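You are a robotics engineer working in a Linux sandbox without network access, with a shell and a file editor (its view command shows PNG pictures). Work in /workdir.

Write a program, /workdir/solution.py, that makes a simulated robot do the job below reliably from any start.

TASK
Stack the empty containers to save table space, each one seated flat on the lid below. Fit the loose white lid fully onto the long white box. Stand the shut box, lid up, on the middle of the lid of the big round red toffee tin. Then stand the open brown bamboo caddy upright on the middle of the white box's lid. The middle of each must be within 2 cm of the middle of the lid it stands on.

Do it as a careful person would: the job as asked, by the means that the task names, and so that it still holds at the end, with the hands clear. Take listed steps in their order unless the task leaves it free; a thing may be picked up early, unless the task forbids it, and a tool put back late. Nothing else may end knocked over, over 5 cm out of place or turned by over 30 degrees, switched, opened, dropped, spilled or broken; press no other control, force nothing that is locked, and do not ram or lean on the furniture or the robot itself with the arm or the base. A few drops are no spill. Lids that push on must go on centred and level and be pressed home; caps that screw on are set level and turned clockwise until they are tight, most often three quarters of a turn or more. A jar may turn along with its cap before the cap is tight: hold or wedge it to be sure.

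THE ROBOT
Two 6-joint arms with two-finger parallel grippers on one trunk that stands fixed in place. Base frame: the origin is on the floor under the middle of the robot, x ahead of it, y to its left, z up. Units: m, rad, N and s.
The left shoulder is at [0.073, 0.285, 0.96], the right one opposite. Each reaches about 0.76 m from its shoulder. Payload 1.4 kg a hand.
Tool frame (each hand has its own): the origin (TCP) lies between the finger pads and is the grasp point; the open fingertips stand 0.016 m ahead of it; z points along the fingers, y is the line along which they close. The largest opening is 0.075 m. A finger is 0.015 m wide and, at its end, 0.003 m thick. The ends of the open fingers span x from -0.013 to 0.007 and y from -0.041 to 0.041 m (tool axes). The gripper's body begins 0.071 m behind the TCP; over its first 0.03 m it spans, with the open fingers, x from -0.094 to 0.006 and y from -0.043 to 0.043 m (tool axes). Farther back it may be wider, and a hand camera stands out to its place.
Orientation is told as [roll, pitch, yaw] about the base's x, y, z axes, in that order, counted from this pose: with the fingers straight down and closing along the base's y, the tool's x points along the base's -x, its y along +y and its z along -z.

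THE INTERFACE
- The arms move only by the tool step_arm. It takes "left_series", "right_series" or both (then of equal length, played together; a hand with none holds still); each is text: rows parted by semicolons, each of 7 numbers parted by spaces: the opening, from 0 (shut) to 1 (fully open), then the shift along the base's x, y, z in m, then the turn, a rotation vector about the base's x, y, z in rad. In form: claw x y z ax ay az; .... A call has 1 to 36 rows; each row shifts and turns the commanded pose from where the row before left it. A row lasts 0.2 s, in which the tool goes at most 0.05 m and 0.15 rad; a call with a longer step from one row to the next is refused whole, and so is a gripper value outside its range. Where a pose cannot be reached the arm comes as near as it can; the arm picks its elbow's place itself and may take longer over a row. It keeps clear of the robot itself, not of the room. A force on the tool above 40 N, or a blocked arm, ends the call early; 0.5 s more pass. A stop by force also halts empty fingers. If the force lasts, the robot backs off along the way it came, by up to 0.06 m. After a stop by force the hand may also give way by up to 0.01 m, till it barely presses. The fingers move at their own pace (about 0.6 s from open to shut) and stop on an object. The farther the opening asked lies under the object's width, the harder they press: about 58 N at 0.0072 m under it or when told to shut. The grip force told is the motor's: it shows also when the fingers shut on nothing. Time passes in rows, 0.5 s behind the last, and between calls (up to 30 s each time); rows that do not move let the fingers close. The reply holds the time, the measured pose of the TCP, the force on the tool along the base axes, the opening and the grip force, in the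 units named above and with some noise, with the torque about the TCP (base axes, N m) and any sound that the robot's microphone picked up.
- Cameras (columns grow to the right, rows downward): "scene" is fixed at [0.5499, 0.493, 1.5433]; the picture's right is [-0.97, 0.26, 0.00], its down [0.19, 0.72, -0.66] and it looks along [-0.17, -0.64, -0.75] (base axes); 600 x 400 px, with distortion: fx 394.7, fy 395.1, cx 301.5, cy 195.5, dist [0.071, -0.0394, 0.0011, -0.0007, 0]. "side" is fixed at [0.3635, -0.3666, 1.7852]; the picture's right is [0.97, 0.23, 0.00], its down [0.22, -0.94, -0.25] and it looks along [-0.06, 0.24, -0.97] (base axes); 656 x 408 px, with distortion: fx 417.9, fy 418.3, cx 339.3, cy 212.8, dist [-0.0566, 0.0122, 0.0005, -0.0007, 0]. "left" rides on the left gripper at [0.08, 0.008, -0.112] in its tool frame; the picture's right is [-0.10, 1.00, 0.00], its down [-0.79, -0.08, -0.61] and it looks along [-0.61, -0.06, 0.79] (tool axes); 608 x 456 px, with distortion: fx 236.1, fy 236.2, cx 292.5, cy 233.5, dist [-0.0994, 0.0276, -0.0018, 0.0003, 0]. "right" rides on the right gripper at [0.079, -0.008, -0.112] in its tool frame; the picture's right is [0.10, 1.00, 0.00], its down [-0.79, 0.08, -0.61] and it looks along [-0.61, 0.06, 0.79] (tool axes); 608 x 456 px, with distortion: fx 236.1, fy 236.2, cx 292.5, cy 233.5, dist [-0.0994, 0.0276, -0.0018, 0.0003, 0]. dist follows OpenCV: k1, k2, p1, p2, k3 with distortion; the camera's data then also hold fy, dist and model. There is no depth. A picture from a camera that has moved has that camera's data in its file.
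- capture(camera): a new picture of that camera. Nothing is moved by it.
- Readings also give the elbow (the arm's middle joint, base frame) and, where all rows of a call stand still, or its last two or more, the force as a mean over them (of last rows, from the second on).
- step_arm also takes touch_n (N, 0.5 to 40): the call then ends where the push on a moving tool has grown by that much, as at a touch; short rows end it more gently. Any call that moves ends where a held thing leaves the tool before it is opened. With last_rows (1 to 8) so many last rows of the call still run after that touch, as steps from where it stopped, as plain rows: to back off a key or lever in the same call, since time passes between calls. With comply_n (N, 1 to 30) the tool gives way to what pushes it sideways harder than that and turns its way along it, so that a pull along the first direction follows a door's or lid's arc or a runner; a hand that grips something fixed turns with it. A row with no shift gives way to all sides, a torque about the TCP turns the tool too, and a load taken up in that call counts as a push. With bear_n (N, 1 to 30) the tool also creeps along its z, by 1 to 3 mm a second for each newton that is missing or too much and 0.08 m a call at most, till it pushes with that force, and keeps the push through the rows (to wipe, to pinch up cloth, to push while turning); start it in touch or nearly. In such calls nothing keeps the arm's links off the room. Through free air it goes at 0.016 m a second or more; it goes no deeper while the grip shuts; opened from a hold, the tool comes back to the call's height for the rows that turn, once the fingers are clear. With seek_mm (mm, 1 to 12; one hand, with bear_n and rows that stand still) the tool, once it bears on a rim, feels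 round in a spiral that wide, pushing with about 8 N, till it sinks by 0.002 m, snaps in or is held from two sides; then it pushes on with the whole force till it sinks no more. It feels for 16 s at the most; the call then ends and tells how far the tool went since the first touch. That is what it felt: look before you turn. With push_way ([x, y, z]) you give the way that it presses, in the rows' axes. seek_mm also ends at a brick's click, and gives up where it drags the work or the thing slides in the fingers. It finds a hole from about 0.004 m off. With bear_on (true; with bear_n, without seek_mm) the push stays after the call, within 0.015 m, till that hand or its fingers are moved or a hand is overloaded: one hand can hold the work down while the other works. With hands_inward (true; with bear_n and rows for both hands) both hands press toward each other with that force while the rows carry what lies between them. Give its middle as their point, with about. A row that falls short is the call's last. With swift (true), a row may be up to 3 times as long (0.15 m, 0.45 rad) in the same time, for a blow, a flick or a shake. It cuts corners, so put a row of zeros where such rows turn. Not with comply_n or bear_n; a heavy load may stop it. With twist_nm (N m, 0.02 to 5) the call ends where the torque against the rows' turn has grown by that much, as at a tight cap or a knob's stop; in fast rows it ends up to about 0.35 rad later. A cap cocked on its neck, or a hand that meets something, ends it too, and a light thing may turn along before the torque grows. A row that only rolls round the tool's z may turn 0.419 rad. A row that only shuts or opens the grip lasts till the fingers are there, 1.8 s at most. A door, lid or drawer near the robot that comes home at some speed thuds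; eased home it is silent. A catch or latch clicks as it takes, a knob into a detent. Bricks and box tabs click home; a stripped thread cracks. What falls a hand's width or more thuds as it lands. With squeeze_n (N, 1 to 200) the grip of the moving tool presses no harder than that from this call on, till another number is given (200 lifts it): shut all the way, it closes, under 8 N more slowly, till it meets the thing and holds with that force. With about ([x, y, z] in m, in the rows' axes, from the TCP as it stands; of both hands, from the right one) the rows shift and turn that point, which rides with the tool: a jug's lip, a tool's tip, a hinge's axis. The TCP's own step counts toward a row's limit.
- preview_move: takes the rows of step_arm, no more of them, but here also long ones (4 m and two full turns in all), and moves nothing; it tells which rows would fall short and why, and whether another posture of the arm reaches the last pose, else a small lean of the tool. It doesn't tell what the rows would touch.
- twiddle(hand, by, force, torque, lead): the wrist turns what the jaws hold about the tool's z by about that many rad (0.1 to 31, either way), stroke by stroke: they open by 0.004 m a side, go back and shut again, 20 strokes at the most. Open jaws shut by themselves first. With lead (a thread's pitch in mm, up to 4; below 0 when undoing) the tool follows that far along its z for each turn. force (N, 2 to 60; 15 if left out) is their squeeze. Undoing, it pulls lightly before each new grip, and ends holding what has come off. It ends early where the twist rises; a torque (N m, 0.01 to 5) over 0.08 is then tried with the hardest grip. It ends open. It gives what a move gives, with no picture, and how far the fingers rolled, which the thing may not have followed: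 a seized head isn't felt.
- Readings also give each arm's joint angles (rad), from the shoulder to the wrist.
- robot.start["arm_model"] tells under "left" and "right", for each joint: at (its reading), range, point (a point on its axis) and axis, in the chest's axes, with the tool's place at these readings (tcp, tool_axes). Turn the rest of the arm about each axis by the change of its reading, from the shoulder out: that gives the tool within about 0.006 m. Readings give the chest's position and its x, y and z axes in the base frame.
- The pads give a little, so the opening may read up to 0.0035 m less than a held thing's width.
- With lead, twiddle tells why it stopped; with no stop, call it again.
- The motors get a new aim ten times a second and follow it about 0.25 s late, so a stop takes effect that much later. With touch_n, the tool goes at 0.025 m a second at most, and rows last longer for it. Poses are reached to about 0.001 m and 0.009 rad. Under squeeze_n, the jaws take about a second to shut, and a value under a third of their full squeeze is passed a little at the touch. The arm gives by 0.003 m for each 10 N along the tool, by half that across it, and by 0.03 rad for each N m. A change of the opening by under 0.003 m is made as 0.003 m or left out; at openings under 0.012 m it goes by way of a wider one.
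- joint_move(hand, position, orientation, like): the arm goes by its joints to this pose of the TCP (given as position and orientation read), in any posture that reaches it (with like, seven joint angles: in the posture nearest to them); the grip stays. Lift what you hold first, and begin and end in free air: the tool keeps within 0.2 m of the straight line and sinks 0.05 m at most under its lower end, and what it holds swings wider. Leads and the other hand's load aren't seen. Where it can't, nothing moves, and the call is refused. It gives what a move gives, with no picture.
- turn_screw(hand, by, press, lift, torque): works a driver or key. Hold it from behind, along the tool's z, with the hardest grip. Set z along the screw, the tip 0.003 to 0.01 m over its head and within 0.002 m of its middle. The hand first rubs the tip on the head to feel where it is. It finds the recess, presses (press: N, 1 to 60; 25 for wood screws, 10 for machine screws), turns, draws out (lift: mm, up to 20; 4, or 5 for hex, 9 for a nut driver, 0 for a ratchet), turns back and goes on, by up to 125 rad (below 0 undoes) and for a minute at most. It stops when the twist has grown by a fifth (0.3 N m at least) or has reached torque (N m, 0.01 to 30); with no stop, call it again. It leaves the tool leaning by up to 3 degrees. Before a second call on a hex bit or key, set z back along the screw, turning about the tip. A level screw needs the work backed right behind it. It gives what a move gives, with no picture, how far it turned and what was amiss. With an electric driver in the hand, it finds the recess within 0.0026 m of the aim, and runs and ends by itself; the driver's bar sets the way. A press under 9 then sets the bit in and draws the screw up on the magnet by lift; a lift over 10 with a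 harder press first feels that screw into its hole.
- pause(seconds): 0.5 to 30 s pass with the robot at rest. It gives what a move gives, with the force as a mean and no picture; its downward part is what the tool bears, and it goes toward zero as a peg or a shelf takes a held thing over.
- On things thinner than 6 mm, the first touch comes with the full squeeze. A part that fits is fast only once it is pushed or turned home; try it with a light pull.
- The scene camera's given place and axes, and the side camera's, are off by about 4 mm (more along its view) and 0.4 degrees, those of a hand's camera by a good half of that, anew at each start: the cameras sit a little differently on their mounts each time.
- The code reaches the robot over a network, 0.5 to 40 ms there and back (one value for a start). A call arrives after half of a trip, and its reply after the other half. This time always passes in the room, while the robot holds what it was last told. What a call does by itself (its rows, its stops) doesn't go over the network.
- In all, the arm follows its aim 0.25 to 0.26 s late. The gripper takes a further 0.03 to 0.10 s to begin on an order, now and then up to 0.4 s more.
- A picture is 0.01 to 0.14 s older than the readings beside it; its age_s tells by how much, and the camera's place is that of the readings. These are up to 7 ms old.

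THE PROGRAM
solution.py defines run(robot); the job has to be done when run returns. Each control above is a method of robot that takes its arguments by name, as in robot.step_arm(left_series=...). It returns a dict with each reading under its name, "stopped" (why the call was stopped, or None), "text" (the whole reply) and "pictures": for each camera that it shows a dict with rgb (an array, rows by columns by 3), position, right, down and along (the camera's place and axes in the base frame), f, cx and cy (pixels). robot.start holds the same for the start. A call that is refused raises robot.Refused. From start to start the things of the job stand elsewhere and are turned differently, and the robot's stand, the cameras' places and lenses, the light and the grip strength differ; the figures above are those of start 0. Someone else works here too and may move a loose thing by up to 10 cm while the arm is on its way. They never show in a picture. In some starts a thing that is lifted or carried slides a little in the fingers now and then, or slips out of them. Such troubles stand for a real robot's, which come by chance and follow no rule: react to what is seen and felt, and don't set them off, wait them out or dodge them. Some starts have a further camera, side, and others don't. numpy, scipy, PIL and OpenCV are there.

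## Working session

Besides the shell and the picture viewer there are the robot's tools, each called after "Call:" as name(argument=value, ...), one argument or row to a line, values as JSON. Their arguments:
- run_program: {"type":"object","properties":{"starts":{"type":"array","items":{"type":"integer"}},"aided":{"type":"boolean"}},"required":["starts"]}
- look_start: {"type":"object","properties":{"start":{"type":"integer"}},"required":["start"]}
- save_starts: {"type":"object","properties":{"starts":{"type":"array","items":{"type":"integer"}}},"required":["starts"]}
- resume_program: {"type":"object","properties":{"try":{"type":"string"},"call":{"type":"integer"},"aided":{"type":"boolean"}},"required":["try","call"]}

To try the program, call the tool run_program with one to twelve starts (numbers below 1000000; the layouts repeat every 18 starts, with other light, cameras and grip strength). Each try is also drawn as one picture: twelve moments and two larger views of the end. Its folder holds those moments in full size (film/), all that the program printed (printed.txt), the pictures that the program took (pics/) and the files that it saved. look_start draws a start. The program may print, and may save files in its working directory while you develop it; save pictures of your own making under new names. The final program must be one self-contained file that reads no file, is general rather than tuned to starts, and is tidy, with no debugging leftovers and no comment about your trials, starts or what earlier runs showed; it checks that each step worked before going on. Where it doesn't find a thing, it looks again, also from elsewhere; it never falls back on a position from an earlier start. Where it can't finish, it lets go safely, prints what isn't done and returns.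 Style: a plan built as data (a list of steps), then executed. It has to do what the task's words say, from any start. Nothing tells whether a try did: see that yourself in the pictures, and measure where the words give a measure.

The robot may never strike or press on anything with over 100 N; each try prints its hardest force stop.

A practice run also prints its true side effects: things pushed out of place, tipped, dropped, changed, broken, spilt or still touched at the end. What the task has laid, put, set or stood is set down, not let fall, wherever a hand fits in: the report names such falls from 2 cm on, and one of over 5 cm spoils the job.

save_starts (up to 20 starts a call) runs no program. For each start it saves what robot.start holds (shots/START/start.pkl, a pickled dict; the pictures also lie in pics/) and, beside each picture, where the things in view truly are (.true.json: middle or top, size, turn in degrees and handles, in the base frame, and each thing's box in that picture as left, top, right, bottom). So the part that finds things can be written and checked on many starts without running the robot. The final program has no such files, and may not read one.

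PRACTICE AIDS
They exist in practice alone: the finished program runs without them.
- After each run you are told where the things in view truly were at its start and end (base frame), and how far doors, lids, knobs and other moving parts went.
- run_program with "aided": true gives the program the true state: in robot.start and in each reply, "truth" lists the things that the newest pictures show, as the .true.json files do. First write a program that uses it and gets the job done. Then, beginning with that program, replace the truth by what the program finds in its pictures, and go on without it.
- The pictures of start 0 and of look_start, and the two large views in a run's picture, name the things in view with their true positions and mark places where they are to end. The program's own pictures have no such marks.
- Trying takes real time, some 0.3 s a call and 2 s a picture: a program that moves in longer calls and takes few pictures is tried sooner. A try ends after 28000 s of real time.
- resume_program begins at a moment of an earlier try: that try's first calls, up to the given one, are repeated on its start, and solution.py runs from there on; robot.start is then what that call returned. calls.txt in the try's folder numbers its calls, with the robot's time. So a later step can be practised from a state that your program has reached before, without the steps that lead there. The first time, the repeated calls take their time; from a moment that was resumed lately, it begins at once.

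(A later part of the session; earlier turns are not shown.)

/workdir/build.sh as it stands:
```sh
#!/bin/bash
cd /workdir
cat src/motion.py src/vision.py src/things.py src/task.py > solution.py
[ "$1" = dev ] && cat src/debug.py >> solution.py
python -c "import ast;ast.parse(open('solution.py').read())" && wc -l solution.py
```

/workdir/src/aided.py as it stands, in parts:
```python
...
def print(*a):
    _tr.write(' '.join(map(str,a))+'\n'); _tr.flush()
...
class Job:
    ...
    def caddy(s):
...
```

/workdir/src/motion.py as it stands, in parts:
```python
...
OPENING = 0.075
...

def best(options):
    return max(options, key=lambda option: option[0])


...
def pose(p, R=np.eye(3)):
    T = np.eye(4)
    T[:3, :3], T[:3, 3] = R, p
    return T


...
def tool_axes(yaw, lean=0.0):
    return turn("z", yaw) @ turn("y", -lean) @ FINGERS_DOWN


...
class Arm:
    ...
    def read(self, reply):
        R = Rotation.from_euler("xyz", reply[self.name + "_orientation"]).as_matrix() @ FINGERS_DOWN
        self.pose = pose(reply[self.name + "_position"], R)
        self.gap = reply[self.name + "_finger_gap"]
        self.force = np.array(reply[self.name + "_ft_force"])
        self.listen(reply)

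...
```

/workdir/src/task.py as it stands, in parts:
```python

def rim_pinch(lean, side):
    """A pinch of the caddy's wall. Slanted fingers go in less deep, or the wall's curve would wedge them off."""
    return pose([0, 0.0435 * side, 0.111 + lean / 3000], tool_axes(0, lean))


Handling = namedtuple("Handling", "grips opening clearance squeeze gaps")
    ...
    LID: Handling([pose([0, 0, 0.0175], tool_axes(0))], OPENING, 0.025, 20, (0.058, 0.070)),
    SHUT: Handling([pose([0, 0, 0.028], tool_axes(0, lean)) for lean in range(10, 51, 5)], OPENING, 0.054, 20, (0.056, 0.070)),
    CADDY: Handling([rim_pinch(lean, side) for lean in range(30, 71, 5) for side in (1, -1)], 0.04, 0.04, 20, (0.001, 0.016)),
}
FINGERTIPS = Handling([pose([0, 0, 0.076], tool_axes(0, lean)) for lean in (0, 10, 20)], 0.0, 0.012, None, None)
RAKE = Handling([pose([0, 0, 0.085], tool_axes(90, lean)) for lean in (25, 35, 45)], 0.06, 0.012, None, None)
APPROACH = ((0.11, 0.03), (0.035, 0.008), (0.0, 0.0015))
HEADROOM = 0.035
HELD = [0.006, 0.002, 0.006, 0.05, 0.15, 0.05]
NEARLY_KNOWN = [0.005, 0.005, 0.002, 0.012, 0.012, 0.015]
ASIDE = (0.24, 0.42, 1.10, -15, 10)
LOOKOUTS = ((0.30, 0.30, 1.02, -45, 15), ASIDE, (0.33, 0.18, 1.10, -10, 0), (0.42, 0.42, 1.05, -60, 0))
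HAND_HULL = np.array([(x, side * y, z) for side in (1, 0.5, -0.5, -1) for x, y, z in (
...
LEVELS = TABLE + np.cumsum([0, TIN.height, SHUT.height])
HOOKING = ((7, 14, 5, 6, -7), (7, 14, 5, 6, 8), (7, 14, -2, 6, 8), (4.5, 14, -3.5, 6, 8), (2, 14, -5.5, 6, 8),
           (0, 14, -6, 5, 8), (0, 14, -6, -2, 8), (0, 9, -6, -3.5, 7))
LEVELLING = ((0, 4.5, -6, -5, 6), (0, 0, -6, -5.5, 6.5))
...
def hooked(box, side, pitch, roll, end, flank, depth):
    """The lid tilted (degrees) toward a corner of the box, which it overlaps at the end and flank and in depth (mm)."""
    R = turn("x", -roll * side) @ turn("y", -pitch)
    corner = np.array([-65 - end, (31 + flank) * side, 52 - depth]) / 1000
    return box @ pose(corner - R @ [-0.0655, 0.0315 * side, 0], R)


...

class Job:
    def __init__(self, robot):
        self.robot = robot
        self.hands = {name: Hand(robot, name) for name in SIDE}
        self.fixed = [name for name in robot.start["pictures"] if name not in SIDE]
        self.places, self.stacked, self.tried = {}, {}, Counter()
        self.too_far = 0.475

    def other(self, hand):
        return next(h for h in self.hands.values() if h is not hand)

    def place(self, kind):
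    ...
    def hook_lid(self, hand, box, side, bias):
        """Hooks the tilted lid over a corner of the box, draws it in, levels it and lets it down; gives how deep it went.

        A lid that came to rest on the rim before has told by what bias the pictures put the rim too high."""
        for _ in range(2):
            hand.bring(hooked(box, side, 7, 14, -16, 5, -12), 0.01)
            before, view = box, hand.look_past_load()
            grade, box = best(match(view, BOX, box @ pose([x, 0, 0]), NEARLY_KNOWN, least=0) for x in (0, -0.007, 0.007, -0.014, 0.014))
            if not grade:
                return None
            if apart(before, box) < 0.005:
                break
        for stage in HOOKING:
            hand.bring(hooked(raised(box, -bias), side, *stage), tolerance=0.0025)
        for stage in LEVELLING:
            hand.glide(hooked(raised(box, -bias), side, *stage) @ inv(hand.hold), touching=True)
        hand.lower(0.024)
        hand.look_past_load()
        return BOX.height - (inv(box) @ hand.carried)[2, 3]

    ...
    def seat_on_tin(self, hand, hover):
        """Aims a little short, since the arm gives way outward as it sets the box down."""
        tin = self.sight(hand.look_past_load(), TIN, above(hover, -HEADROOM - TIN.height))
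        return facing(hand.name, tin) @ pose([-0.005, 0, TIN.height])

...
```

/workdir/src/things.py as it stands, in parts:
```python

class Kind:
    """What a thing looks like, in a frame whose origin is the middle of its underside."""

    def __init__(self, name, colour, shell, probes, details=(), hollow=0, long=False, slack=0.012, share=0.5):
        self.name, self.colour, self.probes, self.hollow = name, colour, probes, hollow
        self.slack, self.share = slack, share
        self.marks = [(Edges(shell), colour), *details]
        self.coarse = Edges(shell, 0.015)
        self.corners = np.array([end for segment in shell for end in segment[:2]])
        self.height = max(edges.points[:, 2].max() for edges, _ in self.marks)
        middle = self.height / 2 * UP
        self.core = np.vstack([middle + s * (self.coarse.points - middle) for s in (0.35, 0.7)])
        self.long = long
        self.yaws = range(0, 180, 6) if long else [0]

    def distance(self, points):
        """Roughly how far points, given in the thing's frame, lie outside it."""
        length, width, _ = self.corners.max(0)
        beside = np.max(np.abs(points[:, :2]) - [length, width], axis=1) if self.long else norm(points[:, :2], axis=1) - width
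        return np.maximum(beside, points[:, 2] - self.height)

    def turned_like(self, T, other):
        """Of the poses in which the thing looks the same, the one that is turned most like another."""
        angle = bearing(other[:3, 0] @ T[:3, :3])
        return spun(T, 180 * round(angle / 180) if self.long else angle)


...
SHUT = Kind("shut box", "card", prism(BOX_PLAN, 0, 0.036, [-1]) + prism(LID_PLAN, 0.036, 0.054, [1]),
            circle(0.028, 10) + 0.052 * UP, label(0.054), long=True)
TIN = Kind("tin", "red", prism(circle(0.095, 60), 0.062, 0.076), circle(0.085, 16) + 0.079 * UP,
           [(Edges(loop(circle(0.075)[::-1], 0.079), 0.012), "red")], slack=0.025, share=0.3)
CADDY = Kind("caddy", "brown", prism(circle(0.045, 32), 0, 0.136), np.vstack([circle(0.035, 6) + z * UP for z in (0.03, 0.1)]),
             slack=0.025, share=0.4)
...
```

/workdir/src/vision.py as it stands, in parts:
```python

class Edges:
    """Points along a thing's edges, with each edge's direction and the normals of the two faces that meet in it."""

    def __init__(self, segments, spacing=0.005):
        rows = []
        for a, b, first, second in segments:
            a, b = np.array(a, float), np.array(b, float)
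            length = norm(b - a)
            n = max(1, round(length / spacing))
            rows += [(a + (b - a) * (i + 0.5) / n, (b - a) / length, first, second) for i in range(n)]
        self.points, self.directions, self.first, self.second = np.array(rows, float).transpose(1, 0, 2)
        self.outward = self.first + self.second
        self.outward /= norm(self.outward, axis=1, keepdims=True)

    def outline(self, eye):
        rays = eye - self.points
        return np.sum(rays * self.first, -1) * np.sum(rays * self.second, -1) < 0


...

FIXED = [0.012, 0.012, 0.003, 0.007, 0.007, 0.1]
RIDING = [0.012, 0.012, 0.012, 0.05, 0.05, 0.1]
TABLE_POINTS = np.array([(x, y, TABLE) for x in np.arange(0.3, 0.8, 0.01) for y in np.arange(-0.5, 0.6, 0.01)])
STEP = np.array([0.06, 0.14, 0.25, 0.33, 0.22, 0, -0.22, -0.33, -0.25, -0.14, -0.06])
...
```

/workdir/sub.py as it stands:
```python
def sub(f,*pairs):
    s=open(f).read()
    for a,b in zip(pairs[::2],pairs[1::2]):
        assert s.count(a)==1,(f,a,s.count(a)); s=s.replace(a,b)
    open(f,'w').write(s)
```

Call:
run_program(
  starts=[79,80,81,84],
  aided=true,
)

```text
start 79: the program ran to its end; ended at 311 s after 268 calls; force stops 0; side effects: none; picture: runs/041_start79/film.png
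truly, at the start (base frame, m): long white box middle [0.449, -0.323, 0.776], turned -90.0 degrees; toffee tin lid middle [0.55, -0.05, 0.82], turned -90.0 degrees; bamboo caddy middle [0.353, 0.187, 0.818], turned -145.0 degrees; long white box lid middle [0.37, -0.23, 0.759], turned -90.0 degrees; toffee tin middle [0.55, -0.05, 0.788], turned -90.0 degrees
truly, at the end (base frame, m): long white box middle [0.56, -0.038, 0.855], turned -154.0 degrees; toffee tin lid middle [0.55, -0.05, 0.82], turned -90.0 degrees; bamboo caddy middle [0.557, -0.045, 0.951], turned -168.0 degrees; long white box lid middle [0.56, -0.038, 0.874], turned -154.0 degrees; postal scale tare button middle [0.594, -0.485, 0.769], slid to -0.0 (shut 0.0, open 0.002); toffee tin middle [0.55, -0.05, 0.788], turned -90.0 degrees
truly, parts that move: postal scale tare button slides from 0 (shut) to 2 (open) mm: -0 at the start, -0 to -0 on the way, -0 at the end; small chain bell clapper turns from -26 (shut) to 26 (open) degrees: 0 at the start, 0 to 0 on the way, 0 at the end; tiny chain bell turns from 0 (shut) to 360 (open) degrees: 0 at the start, 0 to 0 on the way, 0 at the end; small chain bell turns from 0 (shut) to 360 (open) degrees: -0.2 at the start, -0.2 to -0.2 on the way, -0.2 at the end; medium chain bell clapper turns from -25 (shut) to 25 (open) degrees: 0 at the start, 0 to 0 on the way, 0 at the end; medium chain bell turns from 0 (shut) to 360 (open) degrees: -1.3 at the start, -1.3 to -1.3 on the way, -1.3 at the end; tiny string bell turns from 0 (shut) to 360 (open) degrees: 0.1 at the start, 0.1 to 0.1 on the way, 0.1 at the end; mini cow bell clip jaw turns from 0 (shut) to 32 (open) degrees: -0 at the start, -0 to -0 on the way, -0 at the end
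done
after survey [True, True, True, np.True_, np.True_]

start 80: the program ran to its end; ended at 306 s after 255 calls; force stops 0; side effects: none; picture: runs/041_start80/film.png
truly, at the start (base frame, m): long white box middle [0.472, -0.326, 0.776], turned -90.0 degrees; toffee tin lid middle [0.55, 0.0, 0.82], turned -90.0 degrees; bamboo caddy middle [0.369, 0.261, 0.818], turned -134.0 degrees; long white box lid middle [0.37, -0.18, 0.759], turned -90.0 degrees; toffee tin middle [0.55, 0.0, 0.788], turned -90.0 degrees; postal scale tare button middle [0.594, -0.435, 0.769], slid to -0.0 (shut 0.0, open 0.002)
truly, at the end (base frame, m): long white box middle [0.56, 0.001, 0.855], turned 28.0 degrees; toffee tin lid middle [0.55, 0.0, 0.82], turned -90.0 degrees; bamboo caddy middle [0.557, -0.001, 0.951], turned -152.0 degrees; long white box lid middle [0.56, 0.001, 0.874], turned 28.0 degrees; postal scale tare button middle [0.594, -0.435, 0.769], slid to -0.0 (shut 0.0, open 0.002)
truly, parts that move: postal scale tare button slides from 0 (shut) to 2 (open) mm: -0 at the start, -0 to -0 on the way, -0 at the end; small chain bell clapper turns from -26 (shut) to 26 (open) degrees: 0 at the start, 0 to 0 on the way, 0 at the end; tiny chain bell turns from 0 (shut) to 360 (open) degrees: 0 at the start, 0 to 0 on the way, 0 at the end; small chain bell turns from 0 (shut) to 360 (open) degrees: -0.2 at the start, -0.2 to -0.2 on the way, -0.2 at the end; medium chain bell clapper turns from -25 (shut) to 25 (open) degrees: 0 at the start, 0 to 0 on the way, 0 at the end; medium chain bell turns from 0 (shut) to 360 (open) degrees: -1.3 at the start, -1.3 to -1.3 on the way, -1.3 at the end; tiny string bell turns from 0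 (shut) to 360 (open) degrees: 0.1 at the start, 0.1 to 0.1 on the way, 0.1 at the end; mini cow bell clip jaw turns from 0 (shut) to 32 (open) degrees: -0 at the start, -0 to -0 on the way, -0 at the end
done
after survey [True, True, True, np.True_, np.True_]

start 81: the program ran to its end; ended at 308 s after 248 calls; force stops 0; side effects: none; picture: runs/041_start81/film.png
truly, at the start (base frame, m): long white box middle [0.485, -0.221, 0.776], turned -90.0 degrees; toffee tin lid middle [0.55, 0.05, 0.82], turned -90.0 degrees; bamboo caddy middle [0.371, 0.204, 0.818], turned -13.0 degrees; long white box lid middle [0.37, -0.13, 0.759], turned -90.0 degrees; toffee tin middle [0.55, 0.05, 0.788], turned -90.0 degrees; postal scale tare button middle [0.594, -0.385, 0.769], slid to -0.0 (shut 0.0, open 0.002); postal scale middle [0.68, -0.33, 0.759], turned -90.0 degrees; pen middle [0.615, -0.475, 0.755], turned -30.0 degrees
truly, at the end (base frame, m): long white box middle [0.558, 0.046, 0.855], turned -143.0 degrees; toffee tin lid middle [0.55, 0.05, 0.82], turned -90.0 degrees; bamboo caddy middle [0.554, 0.052, 0.951], turned 31.0 degrees; long white box lid middle [0.558, 0.046, 0.874], turned -143.0 degrees; postal scale tare button middle [0.594, -0.385, 0.769], slid to -0.0 (shut 0.0, open 0.002); toffee tin middle [0.55, 0.05, 0.788], turned -90.0 degrees; pen middle [0.615, -0.475, 0.755], turned -30.0 degrees
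truly, parts that move: postal scale tare button slides from 0 (shut) to 2 (open) mm: -0 at the start, -0 to -0 on the way, -0 at the end; small chain bell clapper turns from -26 (shut) to 26 (open) degrees: 0 at the start, 0 to 0 on the way, 0 at the end; tiny chain bell turns from 0 (shut) to 360 (open) degrees: 0 at the start, 0 to 0 on the way, 0 at the end; small chain bell turns from 0 (shut) to 360 (open) degrees: -0.2 at the start, -0.2 to -0.2 on the way, -0.2 at the end; medium chain bell clapper turns from -25 (shut) to 25 (open) degrees: 0 at the start, 0 to 0 on the way, 0 at the end; medium chain bell turns from 0 (shut) to 360 (open) degrees: -1.3 at the start, -1.3 to -1.3 on the way, -1.3 at the end; tiny string bell turns from 0 (shut) to 360 (open) degrees: 0.1 at the start, 0.1 to 0.1 on the way, 0.1 at the end; mini cow bell clip jaw turns from 0 (shut) to 32 (open) degrees: -0 at the start, -0 to -0 on the way, -0 at the end
done
after survey [True, True, True, np.True_, np.True_]

start 84: the program ran to its end; ended at 266 s after 225 calls; force stops 0; side effects: none; picture: runs/041_start84/film.png
truly, at the start (base frame, m): long white box middle [0.415, -0.264, 0.776], turned -90.0 degrees; toffee tin lid middle [0.5, 0.0, 0.82], turned -90.0 degrees; bamboo caddy middle [0.442, 0.254, 0.818], turned -159.0 degrees; long white box lid middle [0.32, -0.18, 0.759], turned -90.0 degrees; toffee tin middle [0.5, 0.0, 0.788], turned -90.0 degrees; postal scale tare button middle [0.544, -0.435, 0.769], slid to -0.0 (shut 0.0, open 0.002); postal scale middle [0.63, -0.38, 0.759], turned -90.0 degrees; pen middle [0.565, -0.525, 0.755], turned -30.0 degrees
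truly, at the end (base frame, m): long white box middle [0.505, 0.0, 0.855], turned -145.0 degrees; toffee tin lid middle [0.5, 0.0, 0.82], turned -90.0 degrees; bamboo caddy middle [0.503, 0.002, 0.951], turned -170.0 degrees; long white box lid middle [0.505, 0.0, 0.874], turned -145.0 degrees; postal scale tare button middle [0.544, -0.435, 0.769], slid to -0.0 (shut 0.0, open 0.002); postal scale middle [0.63, -0.38, 0.759], turned -90.0 degrees; pen middle [0.565, -0.525, 0.755], turned -30.0 degrees; toffee tin middle [0.5, 0.0, 0.788], turned -90.0 degrees; brass turtle middle [0.633, 0.411, 0.757], turned -50.0 degrees
truly, parts that move: postal scale tare button slides from 0 (shut) to 2 (open) mm: -0 at the start, -0 to -0 on the way, -0 at the end; small chain bell clapper turns from -26 (shut) to 26 (open) degrees: 0 at the start, 0 to 0 on the way, 0 at the end; tiny chain bell turns from 0 (shut) to 360 (open) degrees: 0 at the start, 0 to 0 on the way, 0 at the end; small chain bell turns from 0 (shut) to 360 (open) degrees: -0.2 at the start, -0.2 to -0.2 on the way, -0.2 at the end; medium chain bell clapper turns from -25 (shut) to 25 (open) degrees: 0 at the start, 0 to 0 on the way, 0 at the end; medium chain bell turns from 0 (shut) to 360 (open) degrees: -1.3 at the start, -1.3 to -1.3 on the way, -1.3 at the end; tiny string bell turns from 0 (shut) to 360 (open) degrees: 0.1 at the start, 0.1 to 0.1 on the way, 0.1 at the end; mini cow bell clip jaw turns from 0 (shut) to 32 (open) degrees: -0 at the start, -0 to -0 on the way, -0 at the end
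done
after survey [True, True, True, np.True_, np.True_]
```

```bash
cd /workdir && for s in 79 80 81 84; do echo == $s; grep "INSPECT" runs/041_start$s/trace.txt | cut -c1-170; done
```

```text
== 79
138.4 INSPECT {'shut box': '[ 13.6 -16.   -0.5] y27.3 t0.1'} TRUE [ 14. -16.  35.] [-197.  237.   -2.]
187.2 INSPECT {'shut box': '[2.4 1.  0.5] y28.6 t0.0'} TRUE [ 3.  2. 35.] [-197.  237.   -2.]
250.7 INSPECT {'shut box': '[2.4 1.  0.5] y28.6 t0.0', 'caddy': '[-12.8  -8.8  56.7] y21.5 t0.3'} TRUE [ 5.  3. 35.] [-13.  -9. 131.]
306.1 INSPECT {'shut box': '[2.4 1.  0.5] y28.6 t0.0', 'caddy': '[ 6.5  4.7 58.2] y35.4 t0.3'} TRUE [10. 12. 35.] [  7.   5. 131.]
311.3 INSPECT {'shut box': '[2.4 1.  0.5] y28.6 t0.0', 'caddy': '[ 7.5  3.7 56.7] y29.9 t0.3'} TRUE [10. 12. 35.] [  7.   5. 131.]
== 80
150.0 INSPECT {'shut box': '[ 12.7 -19.5   1. ] y-155.5 t0.1'} TRUE [ 13. -21.  35.] [-181.  261.   -2.]
194.0 INSPECT {'shut box': '[ 2.6 -0.4 -1.4] y-152.3 t0.0'} TRUE [ 3.  0. 35.] [-181.  261.   -2.]
252.0 INSPECT {'shut box': '[ 2.6 -0.4 -1.4] y-152.3 t0.0', 'caddy': '[-14.1  -7.   56. ] y-154.9 t0.1'} TRUE [ 7.  1. 35.] [-15.  -8. 131.]
300.1 INSPECT {'shut box': '[ 2.6 -0.4 -1.4] y-152.3 t0.0', 'caddy': '[ 7.5  0.3 57. ] y-148.2 t0.2'} TRUE [10.  1. 35.] [  7.  -1. 131.]
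305.7 INSPECT {'shut box': '[ 2.6 -0.4 -1.4] y-152.3 t0.0', 'caddy': '[ 7.6  0.6 55.2] y-152.9 t0.2'} TRUE [10.  1. 35.] [  7.  -1. 131.]
== 81
145.8 INSPECT {'shut box': '[ 12.7 -19.7   1.4] y33.2 t0.0'} TRUE [ 13. -21.  35.] [-179.  154.   -2.]
190.6 INSPECT {'shut box': '[1.1 0.4 0.9] y35.1 t0.1'} TRUE [ 1.  0. 35.] [-179.  154.   -2.]
251.1 INSPECT {'shut box': '[1.1 0.4 0.9] y35.1 t0.1', 'caddy': '[-12.2 -15.6  57.1] y41.7 t0.3'} TRUE [ 5. -3. 35.] [-13. -17. 131.]
302.6 INSPECT {'shut box': '[1.1 0.4 0.9] y35.1 t0.1', 'caddy': '[ 4.9  3.3 57.3] y39.1 t0.1'} TRUE [ 8. -4. 35.] [  4.   2. 131.]
307.8 INSPECT {'shut box': '[1.1 0.4 0.9] y35.1 t0.1', 'caddy': '[ 4.7  3.5 56.4] y38.7 t0.1'} TRUE [ 8. -4. 35.] [  4.   2. 131.]
== 84
111.8 INSPECT {'shut box': '[ 13.  -15.3   0.4] y33.6 t0.0'} TRUE [ 13. -18.  35.] [-58. 254.  -2.]
153.5 INSPECT {'shut box': '[ 3.2  3.6 -1.2] y35.6 t0.0'} TRUE [ 2.  3. 35.] [-58. 254.  -2.]
211.8 INSPECT {'shut box': '[ 3.2  3.6 -1.2] y35.6 t0.0', 'caddy': '[-12.7 -15.7  57.4] y27.5 t0.2'} TRUE [ 4.  0. 35.] [-15. -18. 131.]
261.4 INSPECT {'shut box': '[ 3.2  3.6 -1.2] y35.6 t0.0', 'caddy': '[ 4.5  3.2 56.3] y43.2 t0.1'} TRUE [ 5.  0. 35.] [  3.   2. 131.]
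265.4 INSPECT {'shut box': '[ 3.2  3.6 -1.2] y35.6 t0.0', 'caddy': '[ 3.5  2.8 55. ] y42.4 t0.1'} TRUE [ 5.  0. 35.] [  3.   2. 131.]
```

```bash
cd /workdir && python - <<'E'
from sub import sub
sub('src/task.py',
'''"""Aims a little short, since the arm gives way outward as it sets the box down."""''',
'''"""Aims a little short, since an arm gives way outward as it sets the box down, and again with the caddy."""''',
"pose([-0.005, 0, TIN.height])","pose([-0.008, 0, TIN.height])",
'''

def rim_pinch(''','''

# The job. A thing's pose is that of the middle of its underside; a grip is a tool pose in the thing's frame.

def rim_pinch(''',
'''    SHUT: Handling([pose([0, 0, 0.028], tool_axes(0, lean)) for lean in range(10, 51, 5)], OPENING, 0.054, 20, (0.056, 0.070)),
    CADDY: Handling([rim_pinch(lean, side) for lean in range(30, 71, 5) for side in (1, -1)], 0.04, 0.04, 20, (0.001, 0.016)),
''','''    SHUT: Handling([pose([0, 0, 0.028], tool_axes(0, lean)) for lean in range(10, 51, 5)], OPENING, 0.054, 20, (0.056, 0.070)),
    CADDY: Handling([rim_pinch(lean, side) for lean in range(30, 71, 5) for side in (1, -1)], 0.04, 0.04, 20, (0.001, 0.016)),
''',
'''APPROACH = ((0.11, 0.03), (0.035, 0.008), (0.0, 0.0015))
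HEADROOM = 0.035
HELD = [0.006, 0.002, 0.006, 0.05, 0.15, 0.05]
NEARLY_KNOWN = [0.005, 0.005, 0.002, 0.012, 0.012, 0.015]
ASIDE = (0.24, 0.42, 1.10, -15, 10)
''','''APPROACH = ((0.11, 0.03), (0.035, 0.008), (0.0, 0.0015))  # where a hand stops to look: distance, tolerance
HEADROOM = 0.035
ASIDE = (0.24, 0.42, 1.10, -15, 10)  # x, y, z, yaw and lean of the left hand; mirrored for the right
''',
'''HOOKING = ((7, 14, 5, 6, -7), (7, 14, 5, 6, 8), (7, 14, -2, 6, 8), (4.5, 14, -3.5, 6, 8), (2, 14, -5.5, 6, 8),
''','''# The lid's way onto the box: pitch, roll, end, flank and depth, as hooked() takes them.
HOOKING = ((7, 14, 5, 6, -7), (7, 14, 5, 6, 8), (7, 14, -2, 6, 8), (4.5, 14, -3.5, 6, 8), (2, 14, -5.5, 6, 8),
''',
'''        A lid that came to rest on the rim before has told by what bias the pictures put the rim too high."""''',
'''        The bias is how much lower than in the pictures the rim is felt to lie."""''',
'''class Job:
''','''class Job:
    """The steps and their checks. places holds poses in the base frame, stacked those relative to the tin's lid."""

''')
sub('src/vision.py',
'''

class Edges:''','''

# Seeing. A thing is found by laying its known edges onto those in a picture.

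class Edges:''',
'''FIXED = [0.012, 0.012, 0.003, 0.007, 0.007, 0.1]
RIDING = [0.012, 0.012, 0.012, 0.05, 0.05, 0.1]
''','''# Spreads: how far a fit may shift (m) and turn (rad) a guess, by the camera's kind or by what is known of the thing.
FIXED = [0.012, 0.012, 0.003, 0.007, 0.007, 0.1]
RIDING = [0.012, 0.012, 0.012, 0.05, 0.05, 0.1]
HELD = [0.006, 0.002, 0.006, 0.05, 0.15, 0.05]
NEARLY_KNOWN = [0.005, 0.005, 0.002, 0.012, 0.012, 0.015]
''')
sub('src/motion.py',
'''

def best(options):''','''

# Geometry and the arms. Poses are 4 x 4 matrices.

def best(options):''')
sub('src/things.py',
'''

class Kind:''','''

# The things.

class Kind:''')
sub('src/task.py',"# The job. A thing's pose is that of the middle of its underside; a grip is a tool pose in the thing's frame.","# The job. A grip is a pose of the tool in the frame of the thing.")
E
./build.sh && diff solution_v1.py solution.py; awk 'length>140' solution.py | wc -l
python - <<'E'
import ast,collections
src=open('/workdir/solution.py').read(); t=ast.parse(src)
defs=[n.name for n in ast.walk(t) if isinstance(n,(ast.FunctionDef,ast.ClassDef))]
top=[x.id for n in t.body if isinstance(n,ast.Assign) for tg in n.targets for x in ast.walk(tg) if isinstance(x,ast.Name)]
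imp=[a.asname or a.name for n in t.body if isinstance(n,(ast.Import,ast.ImportFrom)) for a in n.names]
used=collections.Counter([n.id for n in ast.walk(t) if isinstance(n,ast.Name) and isinstance(n.ctx,ast.Load)]+[n.attr for n in ast.walk(t) if isinstance(n,ast.Attribute) and isinstance(n.ctx,ast.Load)])
print('unused',[d for d in defs+top+imp if not used[d]])
print('attrs never read',{n.attr for n in ast.walk(t) if isinstance(n,ast.Attribute) and isinstance(n.ctx,ast.Store) and not used[n.attr]})
E
```

```text
1034 solution.py
21a22,23
> # Geometry and the arms. Poses are 4 x 4 matrices.
> 
237a240,241
> # Seeing. A thing is found by laying its known edges onto those in a picture.
> 
295a300
> # Spreads: how far a fit may shift (m) and turn (rad) a guess, by the camera's kind or by what is known of the thing.
297a303,304
> HELD = [0.006, 0.002, 0.006, 0.05, 0.15, 0.05]
> NEARLY_KNOWN = [0.005, 0.005, 0.002, 0.012, 0.012, 0.015]
438a446,447
> # The things.
> 
533a543,544
> # The job. A grip is a pose of the tool in the frame of the thing.
> 
547c558
< APPROACH = ((0.11, 0.03), (0.035, 0.008), (0.0, 0.0015))
---
> APPROACH = ((0.11, 0.03), (0.035, 0.008), (0.0, 0.0015))  # where a hand stops to look: distance, tolerance
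549,551c560
< HELD = [0.006, 0.002, 0.006, 0.05, 0.15, 0.05]
< NEARLY_KNOWN = [0.005, 0.005, 0.002, 0.012, 0.012, 0.015]
< ASIDE = (0.24, 0.42, 1.10, -15, 10)
---
> ASIDE = (0.24, 0.42, 1.10, -15, 10)  # x, y, z, yaw and lean of the left hand; mirrored for the right
557a567
> # The lid's way onto the box: pitch, roll, end, flank and depth, as hooked() takes them.
692a703,704
>     """The steps and their checks. places holds poses in the base frame, stacked those relative to the tin's lid."""
> 
895c907
<         A lid that came to rest on the rim before has told by what bias the pictures put the rim too high."""
---
>         The bias is how much lower than in the pictures the rim is felt to lie."""
933c945
<         """Aims a little short, since the arm gives way outward as it sets the box down."""
---
>         """Aims a little short, since an arm gives way outward as it sets the box down, and again with the caddy."""
935c947
<         return facing(hand.name, tin) @ pose([-0.005, 0, TIN.height])
---
>         return facing(hand.name, tin) @ pose([-0.008, 0, TIN.height])
0
unused ['run']
attrs never read set()
```

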